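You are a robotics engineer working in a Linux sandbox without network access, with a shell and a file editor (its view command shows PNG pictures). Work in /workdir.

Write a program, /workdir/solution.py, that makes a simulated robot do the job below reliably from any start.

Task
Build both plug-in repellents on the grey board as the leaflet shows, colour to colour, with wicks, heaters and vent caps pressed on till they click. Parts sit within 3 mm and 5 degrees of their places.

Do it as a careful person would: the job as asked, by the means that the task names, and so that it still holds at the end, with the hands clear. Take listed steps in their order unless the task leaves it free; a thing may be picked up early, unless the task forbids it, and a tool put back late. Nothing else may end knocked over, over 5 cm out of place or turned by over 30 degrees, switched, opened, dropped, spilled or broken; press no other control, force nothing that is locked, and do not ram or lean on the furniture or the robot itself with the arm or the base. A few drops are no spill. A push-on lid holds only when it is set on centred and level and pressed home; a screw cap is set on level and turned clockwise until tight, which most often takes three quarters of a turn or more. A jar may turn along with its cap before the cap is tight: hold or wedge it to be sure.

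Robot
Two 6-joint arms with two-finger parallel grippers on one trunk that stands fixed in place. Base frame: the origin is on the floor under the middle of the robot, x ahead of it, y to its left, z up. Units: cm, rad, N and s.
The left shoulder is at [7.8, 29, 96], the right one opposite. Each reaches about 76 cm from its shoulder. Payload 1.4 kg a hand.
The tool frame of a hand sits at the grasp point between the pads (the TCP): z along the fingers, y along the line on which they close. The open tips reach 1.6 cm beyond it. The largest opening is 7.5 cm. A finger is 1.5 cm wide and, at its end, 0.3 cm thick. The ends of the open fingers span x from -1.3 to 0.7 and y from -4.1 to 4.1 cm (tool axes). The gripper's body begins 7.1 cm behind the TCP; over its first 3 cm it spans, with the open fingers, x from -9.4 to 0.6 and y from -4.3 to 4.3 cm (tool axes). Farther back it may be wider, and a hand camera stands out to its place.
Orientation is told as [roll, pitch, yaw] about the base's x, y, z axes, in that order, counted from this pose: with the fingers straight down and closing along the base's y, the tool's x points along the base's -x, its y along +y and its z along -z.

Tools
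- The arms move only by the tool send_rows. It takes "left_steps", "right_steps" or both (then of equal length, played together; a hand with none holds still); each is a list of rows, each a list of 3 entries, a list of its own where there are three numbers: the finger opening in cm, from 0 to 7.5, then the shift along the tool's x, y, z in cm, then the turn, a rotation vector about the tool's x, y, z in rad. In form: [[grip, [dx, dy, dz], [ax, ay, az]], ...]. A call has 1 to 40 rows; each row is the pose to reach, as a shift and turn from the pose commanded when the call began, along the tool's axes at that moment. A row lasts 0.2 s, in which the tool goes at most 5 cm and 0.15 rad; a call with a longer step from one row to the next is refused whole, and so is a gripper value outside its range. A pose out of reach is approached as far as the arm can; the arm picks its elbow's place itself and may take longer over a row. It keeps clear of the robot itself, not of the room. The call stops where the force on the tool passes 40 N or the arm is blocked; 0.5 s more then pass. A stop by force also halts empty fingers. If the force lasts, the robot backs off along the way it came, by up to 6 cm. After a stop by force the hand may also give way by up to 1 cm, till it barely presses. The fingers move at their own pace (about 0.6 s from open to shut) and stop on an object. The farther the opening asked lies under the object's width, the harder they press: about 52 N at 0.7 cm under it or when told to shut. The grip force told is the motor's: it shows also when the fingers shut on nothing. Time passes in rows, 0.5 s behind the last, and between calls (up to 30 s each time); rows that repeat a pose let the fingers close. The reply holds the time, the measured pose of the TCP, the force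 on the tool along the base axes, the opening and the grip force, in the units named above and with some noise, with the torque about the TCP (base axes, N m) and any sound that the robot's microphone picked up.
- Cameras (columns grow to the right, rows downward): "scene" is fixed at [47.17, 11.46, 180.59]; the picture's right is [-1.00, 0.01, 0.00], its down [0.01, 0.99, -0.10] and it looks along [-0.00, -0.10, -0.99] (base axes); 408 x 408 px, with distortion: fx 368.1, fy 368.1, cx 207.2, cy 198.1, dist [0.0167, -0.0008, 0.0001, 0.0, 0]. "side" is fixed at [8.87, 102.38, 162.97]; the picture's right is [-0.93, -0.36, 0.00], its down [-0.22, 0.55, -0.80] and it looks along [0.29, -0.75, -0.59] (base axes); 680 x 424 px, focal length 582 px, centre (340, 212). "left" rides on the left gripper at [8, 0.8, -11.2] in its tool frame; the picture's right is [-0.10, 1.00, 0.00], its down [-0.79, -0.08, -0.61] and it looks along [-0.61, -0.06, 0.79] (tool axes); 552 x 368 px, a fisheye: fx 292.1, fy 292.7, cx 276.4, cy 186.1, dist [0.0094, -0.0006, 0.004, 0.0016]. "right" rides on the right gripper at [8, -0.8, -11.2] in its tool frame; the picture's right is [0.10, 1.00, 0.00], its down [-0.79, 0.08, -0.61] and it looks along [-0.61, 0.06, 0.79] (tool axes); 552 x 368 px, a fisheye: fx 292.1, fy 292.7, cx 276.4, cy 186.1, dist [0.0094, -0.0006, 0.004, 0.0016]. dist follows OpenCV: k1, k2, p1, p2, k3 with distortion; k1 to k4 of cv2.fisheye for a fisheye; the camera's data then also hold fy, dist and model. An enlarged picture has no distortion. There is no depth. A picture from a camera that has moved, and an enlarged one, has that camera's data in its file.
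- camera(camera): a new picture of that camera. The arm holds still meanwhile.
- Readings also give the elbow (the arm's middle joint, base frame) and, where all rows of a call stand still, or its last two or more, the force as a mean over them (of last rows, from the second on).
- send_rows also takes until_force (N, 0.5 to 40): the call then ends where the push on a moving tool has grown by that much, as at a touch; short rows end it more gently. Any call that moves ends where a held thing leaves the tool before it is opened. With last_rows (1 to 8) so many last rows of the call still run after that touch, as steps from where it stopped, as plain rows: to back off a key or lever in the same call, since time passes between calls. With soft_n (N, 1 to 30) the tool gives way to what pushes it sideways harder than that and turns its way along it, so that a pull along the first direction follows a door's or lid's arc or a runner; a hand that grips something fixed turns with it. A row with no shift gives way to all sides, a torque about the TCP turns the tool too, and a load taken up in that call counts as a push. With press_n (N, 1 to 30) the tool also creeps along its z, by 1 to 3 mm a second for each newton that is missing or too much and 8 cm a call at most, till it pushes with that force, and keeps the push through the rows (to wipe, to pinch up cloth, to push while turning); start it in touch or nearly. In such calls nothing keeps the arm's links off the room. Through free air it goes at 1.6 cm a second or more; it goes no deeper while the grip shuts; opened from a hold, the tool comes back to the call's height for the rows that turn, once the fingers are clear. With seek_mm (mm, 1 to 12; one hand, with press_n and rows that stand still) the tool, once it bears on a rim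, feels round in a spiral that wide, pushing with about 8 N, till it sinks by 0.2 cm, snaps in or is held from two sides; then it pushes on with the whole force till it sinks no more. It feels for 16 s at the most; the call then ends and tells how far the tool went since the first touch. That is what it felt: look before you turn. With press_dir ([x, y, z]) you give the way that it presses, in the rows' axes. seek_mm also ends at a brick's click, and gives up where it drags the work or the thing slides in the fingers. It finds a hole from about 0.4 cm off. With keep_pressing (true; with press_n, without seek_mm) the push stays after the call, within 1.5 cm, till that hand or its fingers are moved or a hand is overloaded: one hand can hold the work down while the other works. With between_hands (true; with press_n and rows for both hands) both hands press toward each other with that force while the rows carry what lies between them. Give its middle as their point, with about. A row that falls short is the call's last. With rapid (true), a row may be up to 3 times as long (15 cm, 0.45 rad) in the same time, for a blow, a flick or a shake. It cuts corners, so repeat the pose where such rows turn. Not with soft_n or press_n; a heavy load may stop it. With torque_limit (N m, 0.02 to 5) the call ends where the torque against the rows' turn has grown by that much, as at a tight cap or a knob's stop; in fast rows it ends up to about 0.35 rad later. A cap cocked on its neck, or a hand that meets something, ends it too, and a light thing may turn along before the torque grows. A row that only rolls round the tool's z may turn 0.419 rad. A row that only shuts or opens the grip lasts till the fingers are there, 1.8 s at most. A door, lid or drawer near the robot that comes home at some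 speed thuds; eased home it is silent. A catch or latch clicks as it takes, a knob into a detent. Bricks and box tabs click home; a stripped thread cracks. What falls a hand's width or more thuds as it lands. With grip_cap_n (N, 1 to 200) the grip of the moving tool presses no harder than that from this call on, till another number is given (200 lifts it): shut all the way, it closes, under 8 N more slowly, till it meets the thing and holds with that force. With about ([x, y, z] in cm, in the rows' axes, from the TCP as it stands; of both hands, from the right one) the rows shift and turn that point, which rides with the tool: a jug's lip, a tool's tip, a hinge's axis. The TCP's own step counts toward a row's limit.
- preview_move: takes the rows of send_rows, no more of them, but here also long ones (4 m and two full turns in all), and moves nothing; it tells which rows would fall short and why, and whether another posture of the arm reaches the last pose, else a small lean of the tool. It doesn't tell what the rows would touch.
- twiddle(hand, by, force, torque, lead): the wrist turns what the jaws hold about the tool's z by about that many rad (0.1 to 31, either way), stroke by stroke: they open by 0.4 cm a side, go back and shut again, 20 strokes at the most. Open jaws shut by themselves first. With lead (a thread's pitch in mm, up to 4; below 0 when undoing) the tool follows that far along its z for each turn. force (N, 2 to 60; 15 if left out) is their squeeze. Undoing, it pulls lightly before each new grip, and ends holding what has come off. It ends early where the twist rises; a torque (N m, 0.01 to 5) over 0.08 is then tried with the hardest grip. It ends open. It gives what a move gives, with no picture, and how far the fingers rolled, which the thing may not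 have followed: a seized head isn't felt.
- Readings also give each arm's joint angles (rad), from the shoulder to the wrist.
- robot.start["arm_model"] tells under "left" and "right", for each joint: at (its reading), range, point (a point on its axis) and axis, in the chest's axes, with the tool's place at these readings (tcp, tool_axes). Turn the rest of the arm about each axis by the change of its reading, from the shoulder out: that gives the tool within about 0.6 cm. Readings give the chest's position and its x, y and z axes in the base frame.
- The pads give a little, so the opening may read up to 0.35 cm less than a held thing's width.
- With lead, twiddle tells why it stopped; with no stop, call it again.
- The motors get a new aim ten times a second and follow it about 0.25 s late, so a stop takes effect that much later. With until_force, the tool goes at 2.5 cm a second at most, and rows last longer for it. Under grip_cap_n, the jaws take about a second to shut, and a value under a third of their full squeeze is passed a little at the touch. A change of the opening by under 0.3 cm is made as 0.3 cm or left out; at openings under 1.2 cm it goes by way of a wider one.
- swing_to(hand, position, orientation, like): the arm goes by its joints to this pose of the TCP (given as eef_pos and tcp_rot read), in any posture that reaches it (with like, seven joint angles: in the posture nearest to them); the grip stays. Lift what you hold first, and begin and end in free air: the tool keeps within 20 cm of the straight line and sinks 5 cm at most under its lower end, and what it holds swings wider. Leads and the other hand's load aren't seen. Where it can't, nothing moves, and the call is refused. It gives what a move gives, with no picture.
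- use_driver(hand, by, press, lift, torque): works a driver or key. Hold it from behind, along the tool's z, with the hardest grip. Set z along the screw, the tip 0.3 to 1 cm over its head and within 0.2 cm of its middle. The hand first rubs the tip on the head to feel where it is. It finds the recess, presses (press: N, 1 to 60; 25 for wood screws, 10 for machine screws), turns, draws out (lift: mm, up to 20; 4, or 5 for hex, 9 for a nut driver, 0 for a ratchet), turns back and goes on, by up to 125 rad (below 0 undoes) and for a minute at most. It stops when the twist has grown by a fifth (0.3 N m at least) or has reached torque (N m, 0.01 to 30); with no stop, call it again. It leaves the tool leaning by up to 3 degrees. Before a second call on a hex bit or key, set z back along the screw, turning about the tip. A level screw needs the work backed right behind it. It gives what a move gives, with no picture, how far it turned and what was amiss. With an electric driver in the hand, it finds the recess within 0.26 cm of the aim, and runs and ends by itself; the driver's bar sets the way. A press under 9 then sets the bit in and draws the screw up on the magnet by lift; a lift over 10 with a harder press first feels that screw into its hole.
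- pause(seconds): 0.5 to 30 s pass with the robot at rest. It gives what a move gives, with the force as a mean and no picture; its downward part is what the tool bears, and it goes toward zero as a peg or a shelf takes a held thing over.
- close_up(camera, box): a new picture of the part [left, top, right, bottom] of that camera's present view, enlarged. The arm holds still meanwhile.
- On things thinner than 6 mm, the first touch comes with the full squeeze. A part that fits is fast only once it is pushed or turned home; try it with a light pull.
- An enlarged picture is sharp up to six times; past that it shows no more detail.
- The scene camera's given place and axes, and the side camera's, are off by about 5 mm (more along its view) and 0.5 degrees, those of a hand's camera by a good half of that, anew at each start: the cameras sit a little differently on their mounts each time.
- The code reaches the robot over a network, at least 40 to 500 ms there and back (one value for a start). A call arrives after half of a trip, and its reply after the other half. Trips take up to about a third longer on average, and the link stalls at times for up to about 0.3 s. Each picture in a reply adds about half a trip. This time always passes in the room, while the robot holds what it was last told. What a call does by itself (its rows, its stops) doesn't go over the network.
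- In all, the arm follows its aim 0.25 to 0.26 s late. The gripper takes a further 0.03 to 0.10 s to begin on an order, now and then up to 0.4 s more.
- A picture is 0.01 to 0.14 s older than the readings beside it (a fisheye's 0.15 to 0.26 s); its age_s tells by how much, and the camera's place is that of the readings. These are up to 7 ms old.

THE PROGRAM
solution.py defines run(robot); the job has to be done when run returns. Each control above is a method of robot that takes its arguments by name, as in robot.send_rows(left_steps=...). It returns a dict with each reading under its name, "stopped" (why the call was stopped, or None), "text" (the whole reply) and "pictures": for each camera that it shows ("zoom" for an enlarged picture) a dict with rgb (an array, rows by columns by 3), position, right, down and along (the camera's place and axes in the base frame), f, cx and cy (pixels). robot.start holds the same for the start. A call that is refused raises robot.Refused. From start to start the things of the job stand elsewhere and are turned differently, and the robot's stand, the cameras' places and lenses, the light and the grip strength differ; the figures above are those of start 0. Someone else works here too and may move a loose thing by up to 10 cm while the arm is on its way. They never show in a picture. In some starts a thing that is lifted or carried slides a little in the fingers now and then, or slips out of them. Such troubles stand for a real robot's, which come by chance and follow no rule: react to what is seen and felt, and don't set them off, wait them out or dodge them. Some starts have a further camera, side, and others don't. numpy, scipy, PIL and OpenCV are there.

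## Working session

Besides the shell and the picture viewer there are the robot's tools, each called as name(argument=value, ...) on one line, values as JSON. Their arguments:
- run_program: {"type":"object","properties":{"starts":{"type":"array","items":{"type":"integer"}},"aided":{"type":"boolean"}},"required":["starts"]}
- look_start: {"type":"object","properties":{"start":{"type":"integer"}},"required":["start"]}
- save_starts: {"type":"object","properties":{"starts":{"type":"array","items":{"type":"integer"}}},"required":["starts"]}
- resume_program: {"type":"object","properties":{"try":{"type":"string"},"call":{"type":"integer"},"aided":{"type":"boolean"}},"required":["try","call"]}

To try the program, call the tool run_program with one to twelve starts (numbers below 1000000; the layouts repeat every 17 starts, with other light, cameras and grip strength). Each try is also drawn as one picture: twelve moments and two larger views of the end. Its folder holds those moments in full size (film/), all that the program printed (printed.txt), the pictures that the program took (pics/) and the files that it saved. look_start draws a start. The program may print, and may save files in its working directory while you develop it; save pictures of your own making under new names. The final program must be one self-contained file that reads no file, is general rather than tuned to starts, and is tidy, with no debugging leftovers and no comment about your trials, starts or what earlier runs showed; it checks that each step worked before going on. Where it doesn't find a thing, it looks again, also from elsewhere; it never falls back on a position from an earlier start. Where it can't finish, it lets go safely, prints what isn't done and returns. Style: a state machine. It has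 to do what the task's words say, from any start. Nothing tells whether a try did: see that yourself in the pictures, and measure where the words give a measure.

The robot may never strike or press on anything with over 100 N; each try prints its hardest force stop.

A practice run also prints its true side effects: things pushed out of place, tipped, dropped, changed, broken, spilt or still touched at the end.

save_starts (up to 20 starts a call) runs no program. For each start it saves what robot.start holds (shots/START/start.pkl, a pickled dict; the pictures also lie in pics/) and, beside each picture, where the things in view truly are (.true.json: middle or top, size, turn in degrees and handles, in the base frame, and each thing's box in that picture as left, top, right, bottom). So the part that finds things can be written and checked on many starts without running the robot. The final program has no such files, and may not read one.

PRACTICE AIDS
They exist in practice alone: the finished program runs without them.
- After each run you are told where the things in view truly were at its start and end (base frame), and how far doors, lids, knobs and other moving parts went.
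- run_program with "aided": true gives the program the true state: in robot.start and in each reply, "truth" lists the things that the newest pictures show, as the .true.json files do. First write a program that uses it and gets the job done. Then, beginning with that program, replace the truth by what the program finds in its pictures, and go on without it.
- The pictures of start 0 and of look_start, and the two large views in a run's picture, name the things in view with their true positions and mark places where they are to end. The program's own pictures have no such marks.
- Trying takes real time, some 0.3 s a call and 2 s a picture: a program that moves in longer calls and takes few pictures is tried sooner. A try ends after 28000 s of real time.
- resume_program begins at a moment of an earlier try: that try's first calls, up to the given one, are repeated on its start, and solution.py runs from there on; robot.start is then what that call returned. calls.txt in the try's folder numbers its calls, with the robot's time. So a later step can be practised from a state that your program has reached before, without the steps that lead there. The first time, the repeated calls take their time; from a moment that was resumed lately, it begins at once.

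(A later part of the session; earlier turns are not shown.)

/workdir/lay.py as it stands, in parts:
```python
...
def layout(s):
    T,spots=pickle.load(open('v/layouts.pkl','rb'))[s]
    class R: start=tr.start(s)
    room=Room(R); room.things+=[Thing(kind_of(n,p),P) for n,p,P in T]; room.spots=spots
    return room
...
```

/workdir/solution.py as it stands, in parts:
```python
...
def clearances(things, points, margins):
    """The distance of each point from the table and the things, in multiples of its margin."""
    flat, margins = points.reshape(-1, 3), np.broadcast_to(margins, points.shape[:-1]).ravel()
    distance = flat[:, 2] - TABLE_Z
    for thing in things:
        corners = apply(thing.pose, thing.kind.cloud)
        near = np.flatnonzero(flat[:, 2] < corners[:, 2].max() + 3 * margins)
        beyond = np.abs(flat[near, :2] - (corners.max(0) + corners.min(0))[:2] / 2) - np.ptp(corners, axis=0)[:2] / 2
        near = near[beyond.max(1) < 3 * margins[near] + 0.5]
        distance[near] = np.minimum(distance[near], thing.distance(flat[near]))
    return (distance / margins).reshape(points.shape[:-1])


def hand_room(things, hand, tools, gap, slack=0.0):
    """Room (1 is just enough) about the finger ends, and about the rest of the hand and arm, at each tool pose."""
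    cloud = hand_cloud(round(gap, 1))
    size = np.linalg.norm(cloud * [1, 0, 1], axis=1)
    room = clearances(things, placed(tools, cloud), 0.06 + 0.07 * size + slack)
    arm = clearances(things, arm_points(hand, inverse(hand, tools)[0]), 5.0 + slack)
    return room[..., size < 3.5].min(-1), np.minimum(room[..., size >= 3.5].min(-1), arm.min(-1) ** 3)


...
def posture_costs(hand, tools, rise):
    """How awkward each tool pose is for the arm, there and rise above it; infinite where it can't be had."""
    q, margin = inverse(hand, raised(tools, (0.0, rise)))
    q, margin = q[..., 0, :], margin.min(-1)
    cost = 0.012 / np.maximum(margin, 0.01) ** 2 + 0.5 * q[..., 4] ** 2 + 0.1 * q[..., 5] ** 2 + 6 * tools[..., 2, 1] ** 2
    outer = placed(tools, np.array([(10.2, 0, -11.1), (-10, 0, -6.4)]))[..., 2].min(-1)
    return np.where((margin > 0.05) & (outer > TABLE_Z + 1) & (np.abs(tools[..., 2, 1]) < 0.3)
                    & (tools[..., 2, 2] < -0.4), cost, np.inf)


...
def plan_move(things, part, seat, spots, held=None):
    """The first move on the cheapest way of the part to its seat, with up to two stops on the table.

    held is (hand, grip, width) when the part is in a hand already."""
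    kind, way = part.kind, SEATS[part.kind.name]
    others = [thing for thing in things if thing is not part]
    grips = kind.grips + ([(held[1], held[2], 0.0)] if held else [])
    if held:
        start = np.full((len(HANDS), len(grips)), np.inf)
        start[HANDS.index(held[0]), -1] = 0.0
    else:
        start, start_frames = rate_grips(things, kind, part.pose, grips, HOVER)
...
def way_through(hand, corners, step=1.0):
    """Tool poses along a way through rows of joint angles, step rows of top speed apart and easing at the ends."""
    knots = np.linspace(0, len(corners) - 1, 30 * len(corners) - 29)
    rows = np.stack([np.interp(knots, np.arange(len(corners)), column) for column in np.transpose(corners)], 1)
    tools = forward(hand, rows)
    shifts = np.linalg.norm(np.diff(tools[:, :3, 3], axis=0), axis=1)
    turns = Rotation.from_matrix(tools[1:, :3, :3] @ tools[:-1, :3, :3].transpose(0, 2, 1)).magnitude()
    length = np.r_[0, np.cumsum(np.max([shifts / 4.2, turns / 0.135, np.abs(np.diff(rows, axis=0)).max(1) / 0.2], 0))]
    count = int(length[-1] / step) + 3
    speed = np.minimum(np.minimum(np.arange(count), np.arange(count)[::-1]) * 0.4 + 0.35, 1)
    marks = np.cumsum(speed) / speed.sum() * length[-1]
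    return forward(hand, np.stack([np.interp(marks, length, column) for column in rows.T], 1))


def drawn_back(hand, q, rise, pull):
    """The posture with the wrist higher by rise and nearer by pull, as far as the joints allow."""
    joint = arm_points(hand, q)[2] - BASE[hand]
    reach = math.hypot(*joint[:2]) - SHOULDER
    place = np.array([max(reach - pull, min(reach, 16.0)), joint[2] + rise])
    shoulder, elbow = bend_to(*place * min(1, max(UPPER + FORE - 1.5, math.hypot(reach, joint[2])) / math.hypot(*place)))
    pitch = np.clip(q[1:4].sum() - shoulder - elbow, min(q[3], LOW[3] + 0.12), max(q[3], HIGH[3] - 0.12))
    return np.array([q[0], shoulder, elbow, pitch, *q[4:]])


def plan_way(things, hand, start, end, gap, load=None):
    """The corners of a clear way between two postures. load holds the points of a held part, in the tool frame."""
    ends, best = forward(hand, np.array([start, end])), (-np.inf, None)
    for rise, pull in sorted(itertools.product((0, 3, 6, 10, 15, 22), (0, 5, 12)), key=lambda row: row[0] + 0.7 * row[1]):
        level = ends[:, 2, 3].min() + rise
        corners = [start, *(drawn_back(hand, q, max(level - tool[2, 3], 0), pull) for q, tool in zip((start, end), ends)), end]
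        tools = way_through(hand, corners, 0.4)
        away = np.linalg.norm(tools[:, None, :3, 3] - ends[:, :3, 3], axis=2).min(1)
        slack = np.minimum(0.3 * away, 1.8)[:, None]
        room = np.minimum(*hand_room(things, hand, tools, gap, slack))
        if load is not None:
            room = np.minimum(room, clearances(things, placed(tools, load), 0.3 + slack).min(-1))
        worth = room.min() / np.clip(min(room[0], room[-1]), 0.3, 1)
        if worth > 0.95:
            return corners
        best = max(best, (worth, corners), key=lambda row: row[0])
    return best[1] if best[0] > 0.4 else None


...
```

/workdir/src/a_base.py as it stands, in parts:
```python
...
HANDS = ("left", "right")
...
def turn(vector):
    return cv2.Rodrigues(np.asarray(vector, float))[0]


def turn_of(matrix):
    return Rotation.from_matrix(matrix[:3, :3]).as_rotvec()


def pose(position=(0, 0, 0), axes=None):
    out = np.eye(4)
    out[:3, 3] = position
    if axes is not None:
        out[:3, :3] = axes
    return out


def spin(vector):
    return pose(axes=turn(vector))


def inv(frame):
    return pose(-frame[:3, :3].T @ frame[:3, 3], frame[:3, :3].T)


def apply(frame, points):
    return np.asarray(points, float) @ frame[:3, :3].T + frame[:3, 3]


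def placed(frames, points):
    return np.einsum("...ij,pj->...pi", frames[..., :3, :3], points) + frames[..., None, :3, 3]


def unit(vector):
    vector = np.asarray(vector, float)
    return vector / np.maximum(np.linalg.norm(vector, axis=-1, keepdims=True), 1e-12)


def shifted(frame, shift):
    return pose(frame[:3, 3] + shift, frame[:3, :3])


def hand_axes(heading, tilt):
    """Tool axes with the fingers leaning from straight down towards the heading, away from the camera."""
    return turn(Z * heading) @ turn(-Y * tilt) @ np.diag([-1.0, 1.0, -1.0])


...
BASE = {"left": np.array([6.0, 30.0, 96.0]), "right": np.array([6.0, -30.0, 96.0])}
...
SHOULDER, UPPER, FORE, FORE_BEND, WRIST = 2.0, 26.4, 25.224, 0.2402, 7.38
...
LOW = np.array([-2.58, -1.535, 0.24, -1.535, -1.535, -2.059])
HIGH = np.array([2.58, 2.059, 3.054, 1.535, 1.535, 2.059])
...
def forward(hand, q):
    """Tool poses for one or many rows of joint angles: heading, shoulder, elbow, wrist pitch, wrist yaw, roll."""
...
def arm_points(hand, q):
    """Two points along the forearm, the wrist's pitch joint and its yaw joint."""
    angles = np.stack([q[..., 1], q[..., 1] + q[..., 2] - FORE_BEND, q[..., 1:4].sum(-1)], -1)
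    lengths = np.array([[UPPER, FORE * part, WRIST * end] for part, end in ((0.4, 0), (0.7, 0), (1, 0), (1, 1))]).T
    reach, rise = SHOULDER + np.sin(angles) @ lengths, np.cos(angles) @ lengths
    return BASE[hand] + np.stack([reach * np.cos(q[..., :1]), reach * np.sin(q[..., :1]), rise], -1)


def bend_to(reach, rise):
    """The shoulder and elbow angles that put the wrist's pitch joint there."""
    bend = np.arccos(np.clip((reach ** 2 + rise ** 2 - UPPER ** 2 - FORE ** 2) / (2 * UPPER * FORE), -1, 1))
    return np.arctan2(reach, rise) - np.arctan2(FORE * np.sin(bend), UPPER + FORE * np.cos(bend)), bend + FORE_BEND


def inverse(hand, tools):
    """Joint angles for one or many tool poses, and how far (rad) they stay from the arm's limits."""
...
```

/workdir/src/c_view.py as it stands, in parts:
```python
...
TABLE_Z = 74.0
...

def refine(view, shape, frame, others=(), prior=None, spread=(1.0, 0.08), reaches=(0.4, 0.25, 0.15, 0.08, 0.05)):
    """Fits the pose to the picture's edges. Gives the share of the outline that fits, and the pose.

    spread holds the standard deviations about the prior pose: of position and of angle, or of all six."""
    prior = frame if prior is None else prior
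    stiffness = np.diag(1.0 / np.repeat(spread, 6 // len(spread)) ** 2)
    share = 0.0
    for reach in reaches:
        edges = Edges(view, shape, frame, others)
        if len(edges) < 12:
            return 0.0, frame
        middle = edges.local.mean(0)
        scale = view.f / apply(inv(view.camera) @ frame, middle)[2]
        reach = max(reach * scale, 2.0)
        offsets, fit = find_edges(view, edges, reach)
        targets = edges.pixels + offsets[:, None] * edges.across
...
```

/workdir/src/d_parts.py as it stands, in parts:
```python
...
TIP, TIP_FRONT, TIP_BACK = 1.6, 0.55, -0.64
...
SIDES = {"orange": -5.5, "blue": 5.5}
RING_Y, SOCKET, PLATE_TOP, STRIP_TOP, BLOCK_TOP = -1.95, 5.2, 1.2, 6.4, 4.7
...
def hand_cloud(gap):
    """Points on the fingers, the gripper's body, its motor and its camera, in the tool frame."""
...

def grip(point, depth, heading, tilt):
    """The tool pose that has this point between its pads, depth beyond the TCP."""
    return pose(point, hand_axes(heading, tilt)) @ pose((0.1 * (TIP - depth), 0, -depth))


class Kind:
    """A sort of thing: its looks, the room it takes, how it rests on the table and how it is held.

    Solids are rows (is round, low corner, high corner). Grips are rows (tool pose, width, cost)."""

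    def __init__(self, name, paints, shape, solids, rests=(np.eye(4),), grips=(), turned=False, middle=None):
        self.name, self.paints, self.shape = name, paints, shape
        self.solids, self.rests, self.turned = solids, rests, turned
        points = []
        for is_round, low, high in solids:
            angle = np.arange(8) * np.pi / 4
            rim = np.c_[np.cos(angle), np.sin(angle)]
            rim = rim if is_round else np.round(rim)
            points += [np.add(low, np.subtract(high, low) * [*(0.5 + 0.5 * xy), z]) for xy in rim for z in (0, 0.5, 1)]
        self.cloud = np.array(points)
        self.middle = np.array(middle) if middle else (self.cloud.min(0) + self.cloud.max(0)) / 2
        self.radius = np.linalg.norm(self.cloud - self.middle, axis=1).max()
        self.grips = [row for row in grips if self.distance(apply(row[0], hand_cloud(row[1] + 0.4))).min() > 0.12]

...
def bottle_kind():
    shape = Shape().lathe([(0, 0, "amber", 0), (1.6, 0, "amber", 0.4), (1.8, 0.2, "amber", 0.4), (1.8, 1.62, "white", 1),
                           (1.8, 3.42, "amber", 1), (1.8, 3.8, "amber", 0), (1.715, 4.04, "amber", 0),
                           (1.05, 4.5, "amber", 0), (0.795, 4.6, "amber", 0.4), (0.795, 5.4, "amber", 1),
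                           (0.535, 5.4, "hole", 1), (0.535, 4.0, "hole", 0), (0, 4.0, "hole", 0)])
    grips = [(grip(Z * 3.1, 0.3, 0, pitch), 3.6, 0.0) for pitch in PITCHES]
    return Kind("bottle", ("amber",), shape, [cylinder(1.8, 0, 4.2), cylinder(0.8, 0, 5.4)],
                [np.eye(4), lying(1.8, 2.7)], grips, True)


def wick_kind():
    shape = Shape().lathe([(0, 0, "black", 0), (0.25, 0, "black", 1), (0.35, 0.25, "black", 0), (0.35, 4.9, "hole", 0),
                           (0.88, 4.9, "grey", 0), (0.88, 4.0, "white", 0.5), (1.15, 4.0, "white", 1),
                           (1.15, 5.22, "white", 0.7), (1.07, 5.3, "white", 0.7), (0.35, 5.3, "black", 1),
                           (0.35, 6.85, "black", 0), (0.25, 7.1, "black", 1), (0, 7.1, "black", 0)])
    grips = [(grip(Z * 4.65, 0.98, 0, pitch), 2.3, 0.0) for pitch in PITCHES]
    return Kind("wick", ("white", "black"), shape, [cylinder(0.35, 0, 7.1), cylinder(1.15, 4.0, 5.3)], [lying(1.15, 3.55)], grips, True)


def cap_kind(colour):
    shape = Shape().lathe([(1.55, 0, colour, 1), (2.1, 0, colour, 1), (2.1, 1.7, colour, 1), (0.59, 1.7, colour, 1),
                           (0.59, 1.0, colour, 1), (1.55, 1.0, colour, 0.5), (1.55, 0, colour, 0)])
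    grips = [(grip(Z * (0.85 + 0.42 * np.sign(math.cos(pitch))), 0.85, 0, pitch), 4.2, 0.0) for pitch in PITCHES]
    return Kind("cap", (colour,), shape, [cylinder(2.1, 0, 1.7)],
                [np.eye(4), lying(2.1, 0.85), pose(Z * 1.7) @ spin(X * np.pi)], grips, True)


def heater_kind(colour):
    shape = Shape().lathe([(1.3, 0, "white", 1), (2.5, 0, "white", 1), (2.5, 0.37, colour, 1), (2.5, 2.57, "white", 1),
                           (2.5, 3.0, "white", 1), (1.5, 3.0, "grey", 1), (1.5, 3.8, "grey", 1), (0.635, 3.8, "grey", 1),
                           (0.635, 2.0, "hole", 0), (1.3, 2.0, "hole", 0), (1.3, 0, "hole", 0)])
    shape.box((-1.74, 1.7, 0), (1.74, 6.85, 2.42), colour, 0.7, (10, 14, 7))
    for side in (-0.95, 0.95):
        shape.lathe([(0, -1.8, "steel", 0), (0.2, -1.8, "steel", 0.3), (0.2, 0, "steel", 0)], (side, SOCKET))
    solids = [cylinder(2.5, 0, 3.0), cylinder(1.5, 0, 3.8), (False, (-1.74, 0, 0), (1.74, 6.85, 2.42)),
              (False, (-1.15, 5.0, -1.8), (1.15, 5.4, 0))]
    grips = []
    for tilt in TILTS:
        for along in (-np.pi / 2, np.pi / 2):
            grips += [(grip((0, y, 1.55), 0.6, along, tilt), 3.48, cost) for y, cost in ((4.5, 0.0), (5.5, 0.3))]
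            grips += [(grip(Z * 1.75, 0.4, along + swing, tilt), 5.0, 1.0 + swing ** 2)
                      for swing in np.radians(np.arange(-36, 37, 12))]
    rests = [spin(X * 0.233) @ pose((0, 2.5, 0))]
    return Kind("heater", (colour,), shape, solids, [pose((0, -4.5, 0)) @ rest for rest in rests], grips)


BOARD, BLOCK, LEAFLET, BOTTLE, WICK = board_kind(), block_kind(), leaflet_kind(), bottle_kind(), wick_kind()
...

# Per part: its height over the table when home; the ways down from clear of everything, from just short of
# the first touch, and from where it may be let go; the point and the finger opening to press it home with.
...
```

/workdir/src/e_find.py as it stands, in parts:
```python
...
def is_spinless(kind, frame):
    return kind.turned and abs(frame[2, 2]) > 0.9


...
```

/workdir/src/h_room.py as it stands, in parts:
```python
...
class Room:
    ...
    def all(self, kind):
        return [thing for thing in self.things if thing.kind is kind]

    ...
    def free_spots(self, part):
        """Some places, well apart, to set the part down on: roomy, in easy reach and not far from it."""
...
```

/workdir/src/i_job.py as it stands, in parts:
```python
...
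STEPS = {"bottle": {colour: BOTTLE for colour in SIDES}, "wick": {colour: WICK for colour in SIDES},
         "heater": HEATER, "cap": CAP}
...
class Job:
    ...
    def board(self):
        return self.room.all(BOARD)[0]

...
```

View /workdir/v/b.png

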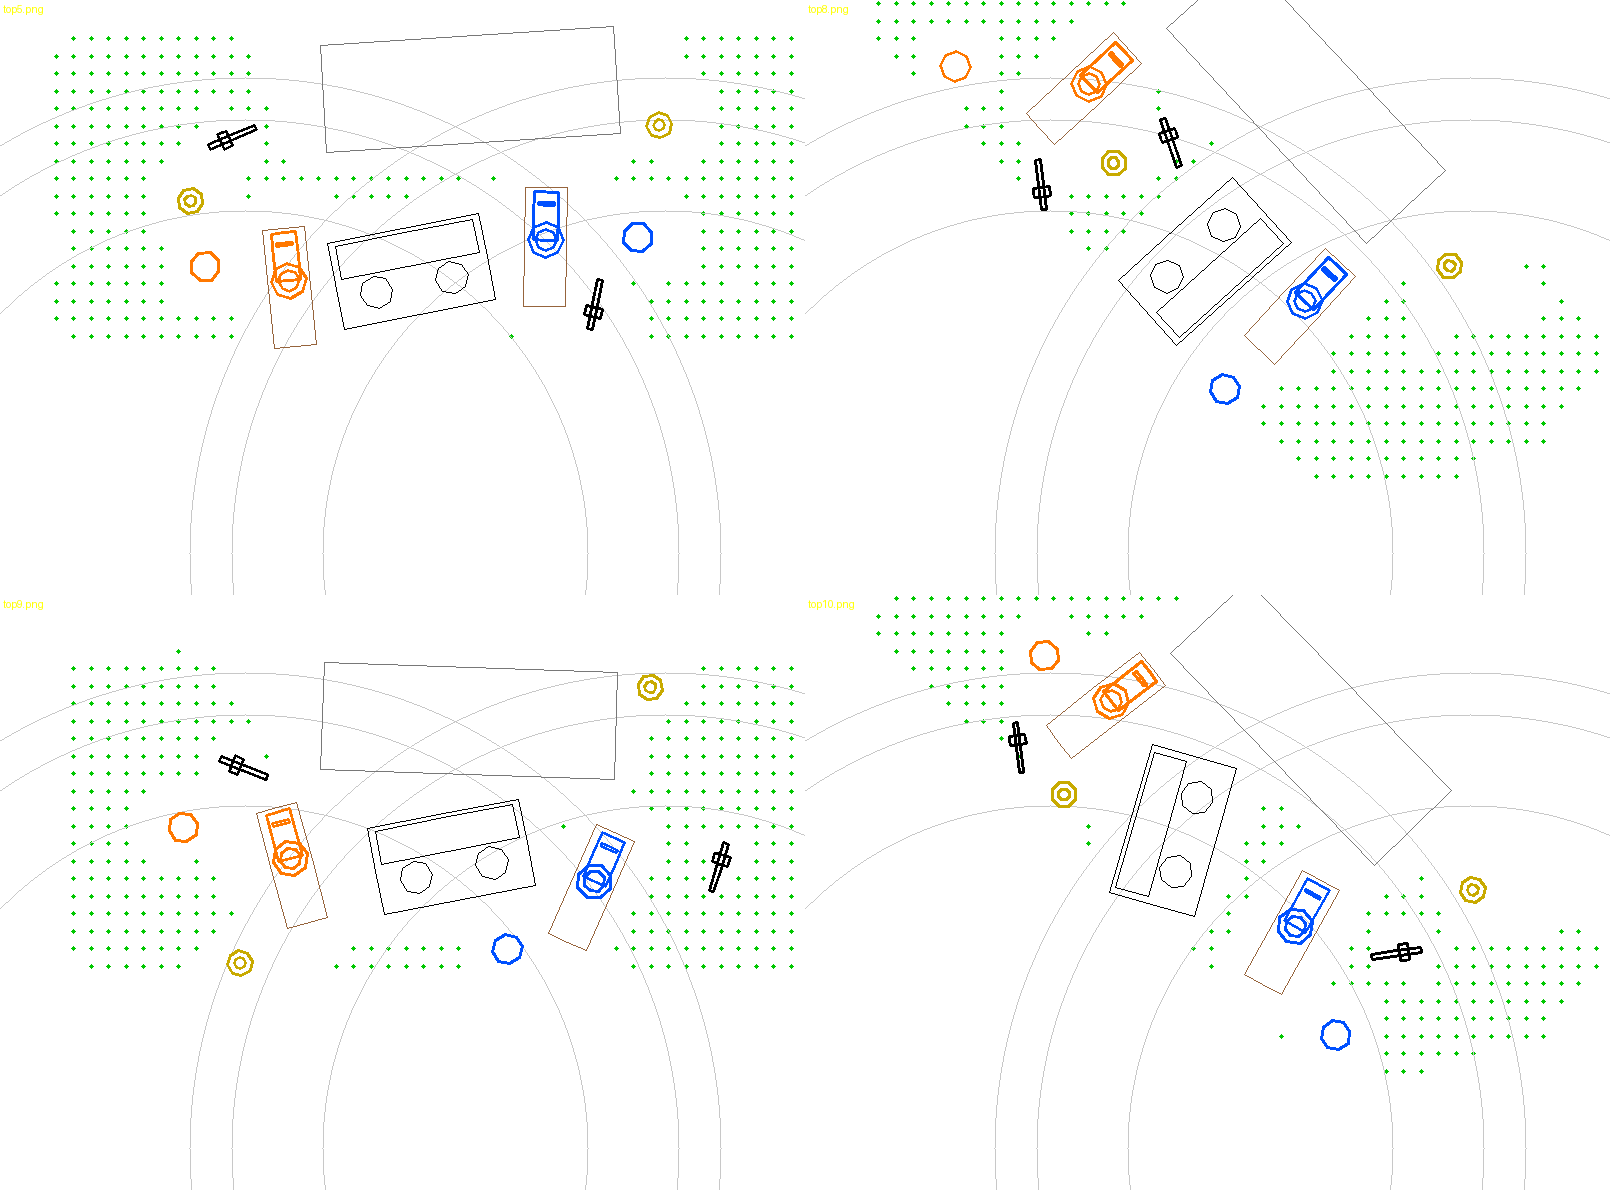

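View /workdir/v/a.png

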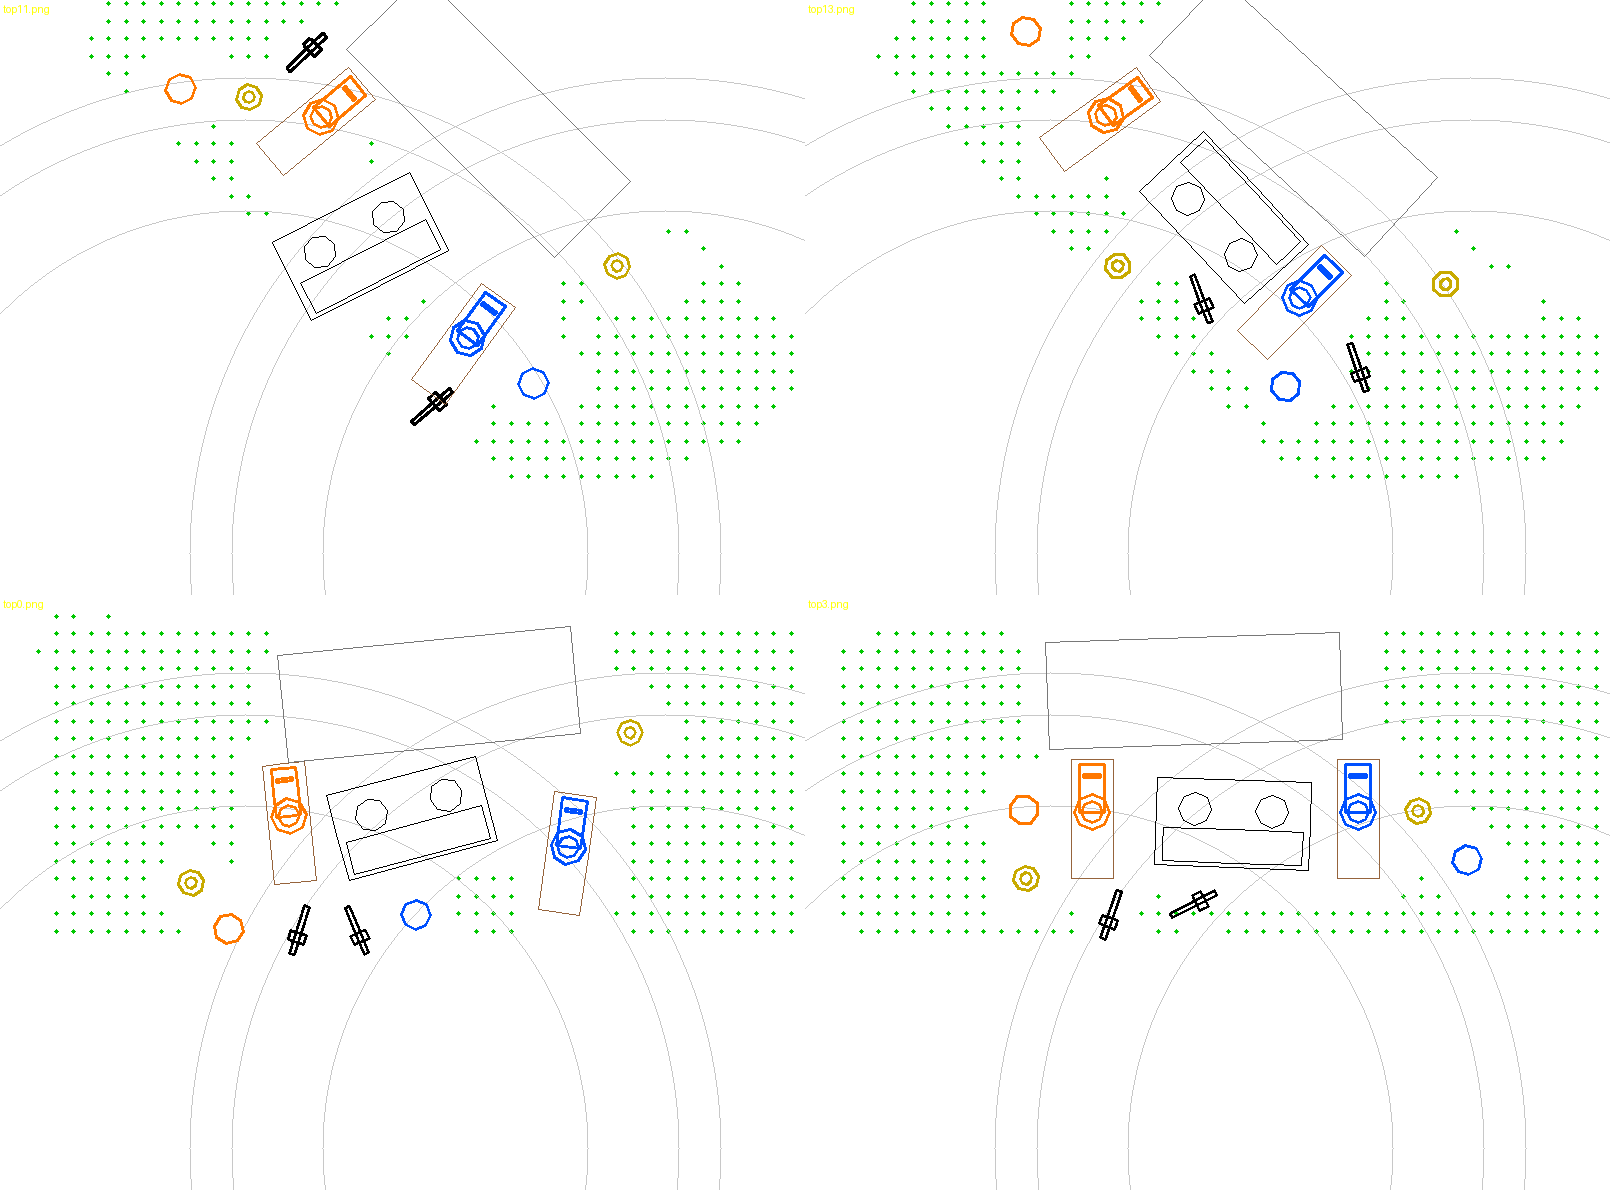

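```bash
cd /workdir && cp -r src v/src_v1 && grep -h "heard" runs/01*/log.txt runs/01*/printed.txt runs/01*/notes.txt 2>/dev/null | cut -c1-400 | tail -4
python3 - <<'E'
import re
p='/workdir/src/a_base.py'; s=open(p).read()
s+='''

class Limb:
    """An arm's kinematics in the frame of the room's model; shift and twist tell how far its readings are off that."""

    def __init__(self, hand):
        self.hand, self.shift, self.twist = hand, np.zeros(3), np.eye(3)

    def as_read(self, tools):
        return twisted(tools, -self.shift, self.twist.T)

    def as_true(self, tools):
        return twisted(tools, self.shift, self.twist)

    def joints(self, tools):
        return inverse(self.hand, self.as_read(tools))
'''
s=s.replace('''def shifted(frame, shift):
    return pose(frame[:3, 3] + shift, frame[:3, :3])
''','''def twisted(frames, shift, twist):
    """Poses moved by shift and turned in place by twist."""
    out = np.array(frames)
    out[..., :3, 3] += shift
    out[..., :3, :3] = twist @ out[..., :3, :3]
    return out


def shifted(frames, shift):
    return twisted(frames, shift, np.eye(3))


def angle_between(one, other):
    return np.linalg.norm(turn_of(one @ inv(other)))


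def distance_between(one, other):
    return np.linalg.norm(one[:3, 3] - other[:3, 3])


def between(start, end, part):
    return twisted(start, part * (end - start)[:3, 3], turn(part * turn_of(end @ inv(start))))
''')
open(p,'w').write(s)

p='/workdir/src/c_view.py'; s=open(p).read()
s=s.replace('''def refine(view, shape, frame, others=(), prior=None, spread=(1.0, 0.08), reaches=(0.4, 0.25, 0.15, 0.08, 0.05)):
    """Fits the pose to the picture's edges. Gives the share of the outline that fits, and the pose.

    spread holds the standard deviations about the prior pose: of position and of angle, or of all six."""
    prior = frame if prior is None else prior
    stiffness = np.diag(1.0 / np.repeat(spread, 6 // len(spread)) ** 2)
    share = 0.0
''','''def springs(shifts, turns, axes=np.eye(3)):
    """The stiffness that ties a fit to its prior pose, from the standard deviations along and about these axes."""
    both = np.kron(np.eye(2), axes)
    return both / np.r_[np.broadcast_to(shifts, 3), np.broadcast_to(turns, 3)] ** 2 @ both.T


def refine(view, shape, frame, others, prior, stiffness, reaches):
    """Fits the pose to the picture's edges. Gives the share of the outline that fits, and the pose."""
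    share = 0.0
''')
open(p,'w').write(s)

p='/workdir/src/d_parts.py'; s=open(p).read()
s=s.replace('''def grip(point, depth, heading, tilt):
    """The tool pose that has this point between its pads, depth beyond the TCP."""
    return pose(point, hand_axes(heading, tilt)) @ pose((0.1 * (TIP - depth), 0, -depth))
''','''Grip = collections.namedtuple("Grip", "tool width gap cost")


def grip(point, depth, axes, width, cost=0.0, spare=1.8):
    """The grip that has this point between the pads, depth beyond the TCP."""
    return Grip(pose(point, axes) @ pose((0.1 * (TIP - depth), 0, -depth)), width, min(width + spare, 7.5), cost)


def top_grip(lowest, axes, width, cost):
    """The grip on a stub, with the finger ends coming no lower than a point on its axis."""
    tool = pose(lowest, axes) @ pose((0, 0, -TIP))
    ends = apply(tool, [(TIP_FRONT, 0, TIP), (TIP_BACK, 0, TIP), (-1.2, 0, 0.9)])
    middle = apply(tool, (-0.1, 0, TIP - 0.3))
    return Grip(shifted(tool, np.r_[lowest[:2] - middle[:2], lowest[2] - ends[:, 2].min()]), width, width + 1.8, cost)
''')
s=s.replace('''    Solids are rows (is round, low corner, high corner). Grips are rows (tool pose, width, cost)."""''','''    Solids are rows (is round, low corner, high corner)."""''')
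s=s.replace("self.distance(apply(row[0], hand_cloud(row[1] + 0.4))).min() > 0.12]","self.distance(apply(row.tool, hand_cloud(row.width + 0.4))).min() > 0.12]")
s=s.replace('''    grips = [(grip(Z * 3.1, 0.3, 0, pitch), 3.6, 0.0) for pitch in PITCHES]
''','''    grips = [grip(Z * 3.1, 0.3, hand_axes(0, pitch), 3.6) for pitch in PITCHES]
    grips += [top_grip(Z * 4.6, hand_axes(0, tilt), 1.6, 2.0) for tilt in TILTS]
''')
s=s.replace('''    grips = [(grip(Z * 4.65, 0.98, 0, pitch), 2.3, 0.0) for pitch in PITCHES]
''','''    grips = [grip(Z * 4.65, 0.98, hand_axes(0, pitch), 2.3) for pitch in PITCHES]
    grips += [grip((0.52, 0, 4.65), TIP, turn(X * angle) @ turn(-Y * np.pi / 2), 1.3, 1.0) for angle in (0, np.pi)]
''')
s=s.replace('''    grips = [(grip(Z * (0.85 + 0.42 * np.sign(math.cos(pitch))), 0.85, 0, pitch), 4.2, 0.0) for pitch in PITCHES]
''','''    grips = [grip(Z * (0.85 + 0.42 * np.sign(math.cos(pitch))), 0.85, hand_axes(0, pitch), 4.2) for pitch in PITCHES]
''')
s=s.replace('''    for tilt in TILTS:
        for along in (-np.pi / 2, np.pi / 2):
            grips += [(grip((0, y, 1.55), 0.6, along, tilt), 3.48, cost) for y, cost in ((4.5, 0.0), (5.5, 0.3))]
            grips += [(grip(Z * 1.75, 0.4, along + swing, tilt), 5.0, 1.0 + swing ** 2)
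                      for swing in np.radians(np.arange(-36, 37, 12))]
''','''    for along in (-np.pi / 2, np.pi / 2):
        grips += [grip((0, y, 1.55), 0.6, hand_axes(along, pitch), 3.48, cost)
                  for pitch in PITCHES for y, cost in ((4.5, 0.0), (5.5, 0.3))]
        grips += [grip(Z * 1.75, 0.4, hand_axes(along + swing, tilt), 5.0, 1.0 + swing ** 2)
                  for tilt in TILTS for swing in np.radians(np.arange(-36, 37, 12))]
    grips += [top_grip(Z * 3.17, hand_axes(heading, tilt), 3.0, 2.5)
              for tilt in TILTS for heading in np.radians(np.arange(0, 360, 12))]
''')
s=s[:s.index('# Per part: its height')]+'''# Per part: its height over the table when home. Then, over that: where it is clear of everything, where it is just
# short of the first touch, how high it may be let go and how low it is brought in the hand. Last, the point and the
# finger opening to press it home with.
Seat = collections.namedtuple("Seat", "height clear mouth engaged lowest press_point press_gap")
SEATS = {"bottle": Seat(PLATE_TOP, 6.5, 1.9, 0.9, 0.0, None, None),
         "wick": Seat(1.89, 6.3, 5.2, 2.0, 1.0, (0, 0, 5.3), 0.9),
         "heater": Seat(STRIP_TOP, 4.5, 2.9, 1.2, 0.0, (0, 4.4, 2.42), 1.2),
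         "cap": Seat(STRIP_TOP + 3.0, 3.5, 1.3, 0.5, 0.0, (0, 0, 1.7), 2.2)}


class Thing:
    def __init__(self, kind, frame):
        self.kind, self.pose, self.handled, self.doubted = kind, frame, False, False

    @property
    def body(self):
        return self.kind.shape, self.pose

    @property
    def middle(self):
        return apply(self.pose, self.kind.middle)

    @property
    def points(self):
        return apply(self.pose, self.kind.cloud)

    def distance(self, points):
        return self.kind.distance(apply(inv(self.pose), points))
'''
open(p,'w').write(s)
E
cat > src/f_plan.py <<'E'


# ---------------------------------------------------------------- planning grips and ways

HOVER, REGRASP_COST, LEAST_MARGIN = 5.5, 4.0, 0.05
Move = collections.namedtuple("Move", "cost arm grip start goal seated")
Drag = collections.namedtuple("Drag", "cost arm tool shift")


def clearances(things, points, margins):
    """The distance of each point from the table and the things, in multiples of its margin."""
    flat, margins = points.reshape(-1, 3), np.broadcast_to(margins, points.shape[:-1]).ravel()
    distance = flat[:, 2] - TABLE_Z
    for thing in things:
        corners = thing.points
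        near = np.flatnonzero(flat[:, 2] < corners[:, 2].max() + 3 * margins)
        beyond = np.abs(flat[near, :2] - (corners.max(0) + corners.min(0))[:2] / 2) - np.ptp(corners, axis=0)[:2] / 2
        near = near[beyond.max(1) < 3 * margins[near] + 0.5]
        distance[near] = np.minimum(distance[near], thing.distance(flat[near]))
    return (distance / margins).reshape(points.shape[:-1])


def hand_room(things, arm, tools, gap, slack=0.0):
    """Room (1 is just enough) about the finger ends, and about the rest of the hand and arm, at each tool pose."""
    cloud = hand_cloud(round(gap, 1))
    size = np.linalg.norm(cloud * [1, 0, 1], axis=1)
    room = clearances(things, placed(tools, cloud), 0.06 + 0.07 * size + slack)
    links = clearances(things, arm_points(arm.hand, arm.joints(tools)[0]), 5.0 + slack)
    return room[..., size < 3.5].min(-1), np.minimum(room[..., size >= 3.5].min(-1), links.min(-1) ** 3)


def backed(tools, distance):
    """Tool poses drawn back from a grip: upwards, but in the plane of the pads."""
    across = tools[..., :3, 1]
    return shifted(tools, distance * unit(Z - across * across[..., 2:]))


def is_steep(tools):
    return (tools[..., 2, 2] < -0.4) & (np.abs(tools[..., 2, 1]) < 0.3)


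def posture_costs(arm, tools, rise, least=LEAST_MARGIN):
    """How awkward each tool pose is for the arm, there and rise above it; infinite where it can't be had."""
    q, margin = arm.joints(tools)
    margin = np.minimum(margin, arm.joints(shifted(tools, Z * rise))[1])
    cost = 0.012 / np.maximum(margin, 0.01) ** 2 + 0.5 * q[..., 4] ** 2 + 0.1 * q[..., 5] ** 2 + 6 * tools[..., 2, 1] ** 2
    outer = placed(tools, np.array([(10.2, 0, -11.1), (-10, 0, -6.4)]))[..., 2].min(-1)
    return np.where((margin > least) & (outer > TABLE_Z + 0.8), cost, np.inf)


def room_costs(things, arm, tools, gap, rise, least=1.0):
    way = np.stack([backed(tools, part * rise) for part in (0, 0.25, 0.6, 1)], -3)
    ends, rest = (room.min(-1) for room in hand_room(things, arm, way, gap))
    return np.where(np.minimum(ends, rest) >= least, 0.7 * np.exp(1 - ends) + 2 * np.exp(1.5 * (1 - rest)), np.inf)


def is_usable(things, arm, tool, gap):
    """Whether a planned tool pose will still do, now that the hand's camera has seen the place."""
    return np.isfinite(posture_costs(arm, tool, 2.0, 0.004) + room_costs(things, arm, tool, gap, 2.0, 0.45))


def rate_grips(things, arms, kind, frame, grips, rise, checked=True):
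    """For a thing at frame: the cost of each grip for each arm, and the spin of the thing that has this cost."""
    level = -math.atan2(frame[2, 0], frame[2, 1]) + np.pi / 2 if abs(frame[2, 2]) < 0.7 else 0.0
    frames = np.array([frame @ spin(Z * (level + angle))
                       for angle in (np.radians(np.arange(0, 360, 10)) if kind.turned else [0.0])])
    tools = frames[:, None] @ np.array([row.tool for row in grips])
    gaps, steep = np.array([row.gap for row in grips]), is_steep(tools)
    costs = np.full((len(arms), *steep.shape), np.inf)
    for arm, cost in zip(arms, costs):
        cost[steep] = posture_costs(arm, tools[steep], rise)
        for gap in np.unique(gaps) if checked else ():
            chosen = np.isfinite(cost) & (gaps == gap)
            if chosen.any():
                cost[chosen] += room_costs(things, arm, tools[chosen], gap, rise)
    return costs.min(1), frames[costs.argmin(1)]


def plan_move(things, arms, part, seat, spots, held=None, direct=True):
    """The first move on the cheapest way of the part to its seat, with up to two stops on the table.

    held is (arm, grip) when the part is in a hand already; without direct, the first move ends on the table."""
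    kind, way = part.kind, SEATS[part.kind.name]
    others = [thing for thing in things if thing is not part]
    grips = kind.grips + ([held[1]] if held else [])
    own = np.array([row.cost for row in grips])
    if held:
        start = np.full((len(arms), len(grips)), np.inf)
        start[arms.index(held[0]), -1] = 0.0
    else:
        start, start_frames = rate_grips(things, arms, kind, part.pose, grips, HOVER)
    if not np.isfinite(start).any():
        return None
    goal, goal_frames = rate_grips(others, arms, kind, shifted(seat, Z * way.lowest), grips, way.clear - way.lowest)
    goal += [0.0 if way.lowest else 0.8 * math.acos(-row.tool[2, 2]) ** 2 for row in grips]
    rests, tables, checked = [], np.full((1, *goal.shape), np.inf), {}
    if not direct or (start + own + goal).min() > 2 * REGRASP_COST:
        rests = [pose((*spot, TABLE_Z)) @ spin(Z * angle) @ rest for spot in spots for rest in kind.rests[:2]
                 for angle in ([0.0] if is_spinless(kind, rest) else np.radians(np.arange(0, 360, 20)))]
    if rests:
        tables = 1.0 + np.array([rate_grips(others, arms, kind, rest, grips, HOVER, False)[0] for rest in rests])
    for _ in range(60):
        # carry[n]: the cost from each grip on, with n stops at the most; onward[n]: the same from each rest on.
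        carry, onward, ends = [own + goal], [], [goal, goal if direct else goal + np.inf]
        for end in ends:
            onward.append(REGRASP_COST + (tables + carry[-1]).min((1, 2)))
            carry.append(own + np.minimum(end, (tables + onward[-1][:, None, None]).min(0)))
        total = start + carry[-1]
        first = choice = np.unravel_index(total.argmin(), total.shape)
        if not np.isfinite(total[first]):
            return None
        chain = []
        for depth in (1, 0):
            if (own + ends[depth])[choice] <= carry[depth + 1][choice]:
                break
            chain.append((tables[:, choice[0], choice[1]] + onward[depth]).argmin())
            choice = np.unravel_index((tables[chain[-1]] + carry[depth]).argmin(), total.shape)
        if all(index in checked for index in chain):
            frame = checked[chain[0]][first] if chain else shifted(goal_frames[first], -Z * way.lowest)
            return Move(total[first], arms[first[0]], grips[first[1]], None if held else start_frames[first], frame, not chain)
        for index in set(chain) - set(checked):
            tables[index], checked[index] = rate_grips(others + [Thing(kind, rests[index])], arms, kind, rests[index], grips, HOVER)
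    return None


def way_through(hand, corners, step=1.0):
    """Tool poses along a way through rows of joint angles, step rows of top speed apart and easing at the ends."""
    knots = np.linspace(0, len(corners) - 1, 30 * len(corners) - 29)
    rows = np.stack([np.interp(knots, np.arange(len(corners)), column) for column in np.transpose(corners)], 1)
    tools = forward(hand, rows)
    shifts = np.linalg.norm(np.diff(tools[:, :3, 3], axis=0), axis=1)
    turns = Rotation.from_matrix(tools[1:, :3, :3] @ tools[:-1, :3, :3].transpose(0, 2, 1)).magnitude()
    length = np.r_[0, np.cumsum(np.max([shifts / 4.2, turns / 0.135, np.abs(np.diff(rows, axis=0)).max(1) / 0.2], 0))]
    count = int(length[-1] / step) + 3
    speed = np.minimum(np.minimum(np.arange(count), np.arange(count)[::-1]) * 0.4 + 0.35, 1)
    marks = np.cumsum(speed) / speed.sum() * length[-1]
    return forward(hand, np.stack([np.interp(marks, length, column) for column in rows.T], 1))


def drawn_back(hand, q, rise, pull):
    """The posture with the wrist higher by rise and nearer by pull, as far as the joints allow."""
    joint = arm_points(hand, q)[2] - BASE[hand]
    reach = math.hypot(*joint[:2]) - SHOULDER
    place = np.array([max(reach - pull, min(reach, 16.0)), joint[2] + rise])
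    shoulder, elbow = bend_to(*place * min(1, max(UPPER + FORE - 1.5, math.hypot(reach, joint[2])) / math.hypot(*place)))
    pitch = np.clip(q[1:4].sum() - shoulder - elbow, min(q[3], LOW[3] + 0.12), max(q[3], HIGH[3] - 0.12))
    return np.array([q[0], shoulder, elbow, pitch, *q[4:]])


def plan_way(things, arm, start, end, gap, load=None):
    """The corners of a clear way between two postures. load holds the points of a held part, in the tool frame."""
    ends, best = arm.as_true(forward(arm.hand, np.array([start, end]))), (-np.inf, None)
    for rise, pull in sorted(itertools.product((0, 3, 6, 10, 15, 22), (0, 5, 12)), key=lambda row: row[0] + 0.7 * row[1]):
        rises = np.maximum(ends[:, 2, 3].min() + rise - ends[:, 2, 3], 0)
        corners = [start, drawn_back(arm.hand, start, rises[0], pull), drawn_back(arm.hand, end, rises[1], pull), end]
        tools = arm.as_true(way_through(arm.hand, corners, 0.4))
        away = np.linalg.norm(tools[:, None, :3, 3] - ends[:, :3, 3], axis=2).min(1)
        slack = np.minimum(0.3 * away, 1.8)[:, None]
        room = np.minimum(*hand_room(things, arm, tools, gap, slack))
        if load is not None:
            room = np.minimum(room, clearances(things, placed(tools, load), 0.3 + slack).min(-1))
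        worth = room.min() / np.clip(min(room[0], room[-1]), 0.3, 1)
        if worth > 0.95:
            return corners
        best = max(best, (worth, corners), key=lambda row: row[0])
    return best[1] if best[0] > 0.4 else None


def lowest_tip(axes):
    """The middle of the lowest edge of the finger ends, in the tool frame."""
    return np.array([TIP_FRONT if axes[2, 0] < 0 else TIP_BACK, -0.28 * np.clip(3 * axes[2, 1], -1, 1), TIP])


def tip_pose(point, axes):
    return pose(point, axes) @ pose(-lowest_tip(axes))


def plan_press(things, arms, part, busy, tried):
    """The arm and tool pose that push most nearly straight down on a part with the finger ends.

    The busy arm is favoured, and so are poses unlike the tried ones."""
    way = SEATS[part.kind.name]
    point, best = apply(part.pose, way.press_point), (np.inf, None, None)
    tools = np.array([tip_pose(point, hand_axes(heading, tilt)) for heading in np.radians(np.arange(0, 360, 10))
                      for tilt in np.radians(np.arange(3, 52, 3))])
    for arm in arms:
        cost = posture_costs(arm, tools, 3.0) + sum(3 * (tools[:, :3, 1] @ tool[:3, 1]) ** 2 for tool in tried)
        chosen = np.flatnonzero(np.isfinite(cost))
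        if len(chosen):
            joint = arm_points(arm.hand, arm.joints(tools[chosen])[0])[:, 2] - point
            cost = cost[chosen] + 12 * np.hypot(joint[:, 0], joint[:, 1]) / joint[:, 2] - (2.0 if arm is busy else 0)
            cost += room_costs(things, arm, shifted(tools[chosen], Z * 0.45), way.press_gap + 0.6, 3.0)
            best = min(best, (cost.min(), arm, tools[chosen[cost.argmin()]]), key=lambda row: row[0])
    return best[1:]


def top_of(part):
    """Where to put a finger on a lying part."""
    heights = part.points[:, 2]
    point = part.kind.cloud[heights > heights.max() - 0.15].mean(0) * ([0, 0, 1] if part.kind.turned else 1)
    return np.r_[apply(part.pose, point)[:2], heights.max()]


def plan_drag(things, arms, part, is_on_table):
    """How to draw a low part, with the shut fingers on top of it, to where it can be gripped."""
    kind, point, best = part.kind, top_of(part), Drag(np.inf, None, None, None)
    others = [thing for thing in things if thing is not part]
    if point[2] > TABLE_Z + 4:
        return None
    rolls = kind.turned and abs(part.pose[2, 2]) < 0.5
    along = math.atan2(part.pose[1, 2], part.pose[0, 2])
    angles = [along, along + np.pi] if rolls else np.radians(np.arange(0, 360, 20))
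    for arm in arms:
        bearing = math.atan2(*(point - BASE[arm.hand])[1::-1])
        tools = np.array([tip_pose(point, hand_axes(bearing, tilt) @ turn(Z * roll))
                          for tilt in np.radians(np.arange(5, 72, 2.5)) for roll in np.radians(np.arange(-105, 106, 15))])
        costs = 0.3 * posture_costs(arm, tools, 3.0, 0.008)
        tools, costs = tools[np.isfinite(costs)], costs[np.isfinite(costs)]
        for angle, length in itertools.product(angles, (5, 8, 11, 14)) if len(tools) else ():
            shift = length * np.array([math.cos(angle), math.sin(angle), 0])
            swept = part.points + Z * 1.0 + np.linspace(0.3, 1, 6)[:, None, None] * shift
            if not is_on_table(point + shift) or clearances(others, swept, 0.9).min() < 1:
                continue
            end = Thing(kind, shifted(part.pose, shift))
            cost = 0.15 * length + 2 * rate_grips(others + [end], arms, kind, end.pose, kind.grips, HOVER)[0].min()
            if cost < best.cost:
                cost = cost + costs + 0.3 * posture_costs(arm, shifted(tools, shift), 3.0, 0.008)
                cost += np.max([room_costs(others, arm, shifted(tools, part * shift), 0.0, 3.0) for part in (0, 0.5, 1)], 0)
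                best = min(best, Drag(cost.min(), arm, tools[cost.argmin()], shift), key=lambda row: row.cost)
    return best if best.arm else None
E
cat > p1.py <<'E'
from lay import *
ARMS=[Limb(h) for h in HANDS]
def polar(hand, tool):
    x, y, _ = tool[:3, 3] - BASE[hand]
    bank, pitch, heading = Rotation.from_matrix(tool[:3, :3] @ np.diag([-1.0, 1.0, -1.0])).as_euler("xyz")
    bearing = math.atan2(y, x)
    return np.array([bearing, math.hypot(x, y), tool[2, 3], math.remainder(heading - bearing, 2 * np.pi), -pitch, bank])
def desc(arm,T):
    p=polar(arm.hand,T); q,m=arm.joints(T); return f"r{p[1]:.0f} h{np.degrees(p[3]):.0f} t{np.degrees(p[4]):.0f} b{np.degrees(p[5]):.0f} m{m:.2f}"
if __name__=='__main__':
  only=os.environ.get('ONLY')
  for s in [int(a) for a in sys.argv[1:]]:
    room=layout(s); board=room.all(BOARD)[0]; print('layout',s)
    for name,kinds in STEPS.items():
        done=[]
        for n in range(2):
            seats={c:board.pose@pose((SIDES[c],RING_Y,SEATS[name].height)) for c in SIDES if c not in done}
            opts=[(plan_move(room.things,ARMS,p,seats[c],room.free_spots(p)),p,c) for c in seats for p in room.all(kinds[c]) if p not in done]
            opts=[(m.cost if m else 1e3,m,p,c) for m,p,c in opts]
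            _,m,part,colour=min(opts,key=lambda o:1.01*o[0]+min([k for k,_,p,c in opts if p is not o[2] and c!=o[3]],default=0))
            done+=[part,colour]; seat=seats[colour]
            line=f'  {name} {colour[0]}:'; cost=m.cost if m else 99
            for k in range(4):
                t0=time.time(); m=plan_move(room.things,ARMS,part,seat,room.free_spots(part))
                if m is None:
                    line+=f' NONE r{min(np.linalg.norm((part.middle-b)[:2]) for b in BASE.values()):.0f}'; cost=99
                    d=plan_drag(room.things,ARMS,part,room.is_on_table)
                    if d is None: break
                    line+=f' drag c{d.cost:.1f} {desc(d.arm,d.tool)} q{d.arm.joints(d.tool)[0].round(2)} {d.shift.round(1)} {time.time()-t0:.0f}s'; part.pose=shifted(part.pose,d.shift); continue
                a,b=m.start@m.grip.tool,m.goal@m.grip.tool
                w=plan_way([t for t in room.things if t is not part],m.arm,m.arm.joints(shifted(a,Z*HOVER))[0],m.arm.joints(shifted(b,Z*(SEATS[name].clear if m.seated else HOVER)))[0],m.grip.width,apply(inv(m.grip.tool),part.kind.cloud))
                line+=f' [{m.arm.hand[0]} c{m.cost:.1f} w{m.grip.width} {desc(m.arm,a)} > {desc(m.arm,b)} way {"NONE" if w is None else len(way_through(m.arm.hand,w))}]'
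                if w is None: cost=99
                part.pose=m.goal
                if m.seated: break
            part.pose=seat
            if name!='bottle':
                h,T=plan_press(room.things,ARMS,part,m and m.arm,[]); line+=' press '+(f'{h.hand[0]} {desc(h,T)}' if h else 'NONE')
                if not h: cost=99
            if not only or cost>float(only): print(line,flush=True)
E
```

```text
[121 261s] push 25 [-0.1   0.02 -0.38] [-0.18 -0.05  0.07] [-0.98  0.26 22.36] None ["left joints allow a turn about the tool's z of: [2.443, -1.571]", 'heard: snap']
[155 330s]   SOUND ['heard: snap'] ['stopped', 'text', 'clock', 'heard', 'stops so far', 'pictures']
[155 330s] push 30 [-0.29 -0.13 -0.54] [-0.47 -0.21  0.55] [-3.02 -2.   27.54] None ["right joints allow a turn about the tool's z of: [1.396, -2.793]", 'heard: snap', 'stops so far: 1, the hardest at 40 N']
[158 335s]   SOUND ['heard: pop'] ['stopped', 'text', 'clock', 'heard', 'stops so far', 'pictures']
```

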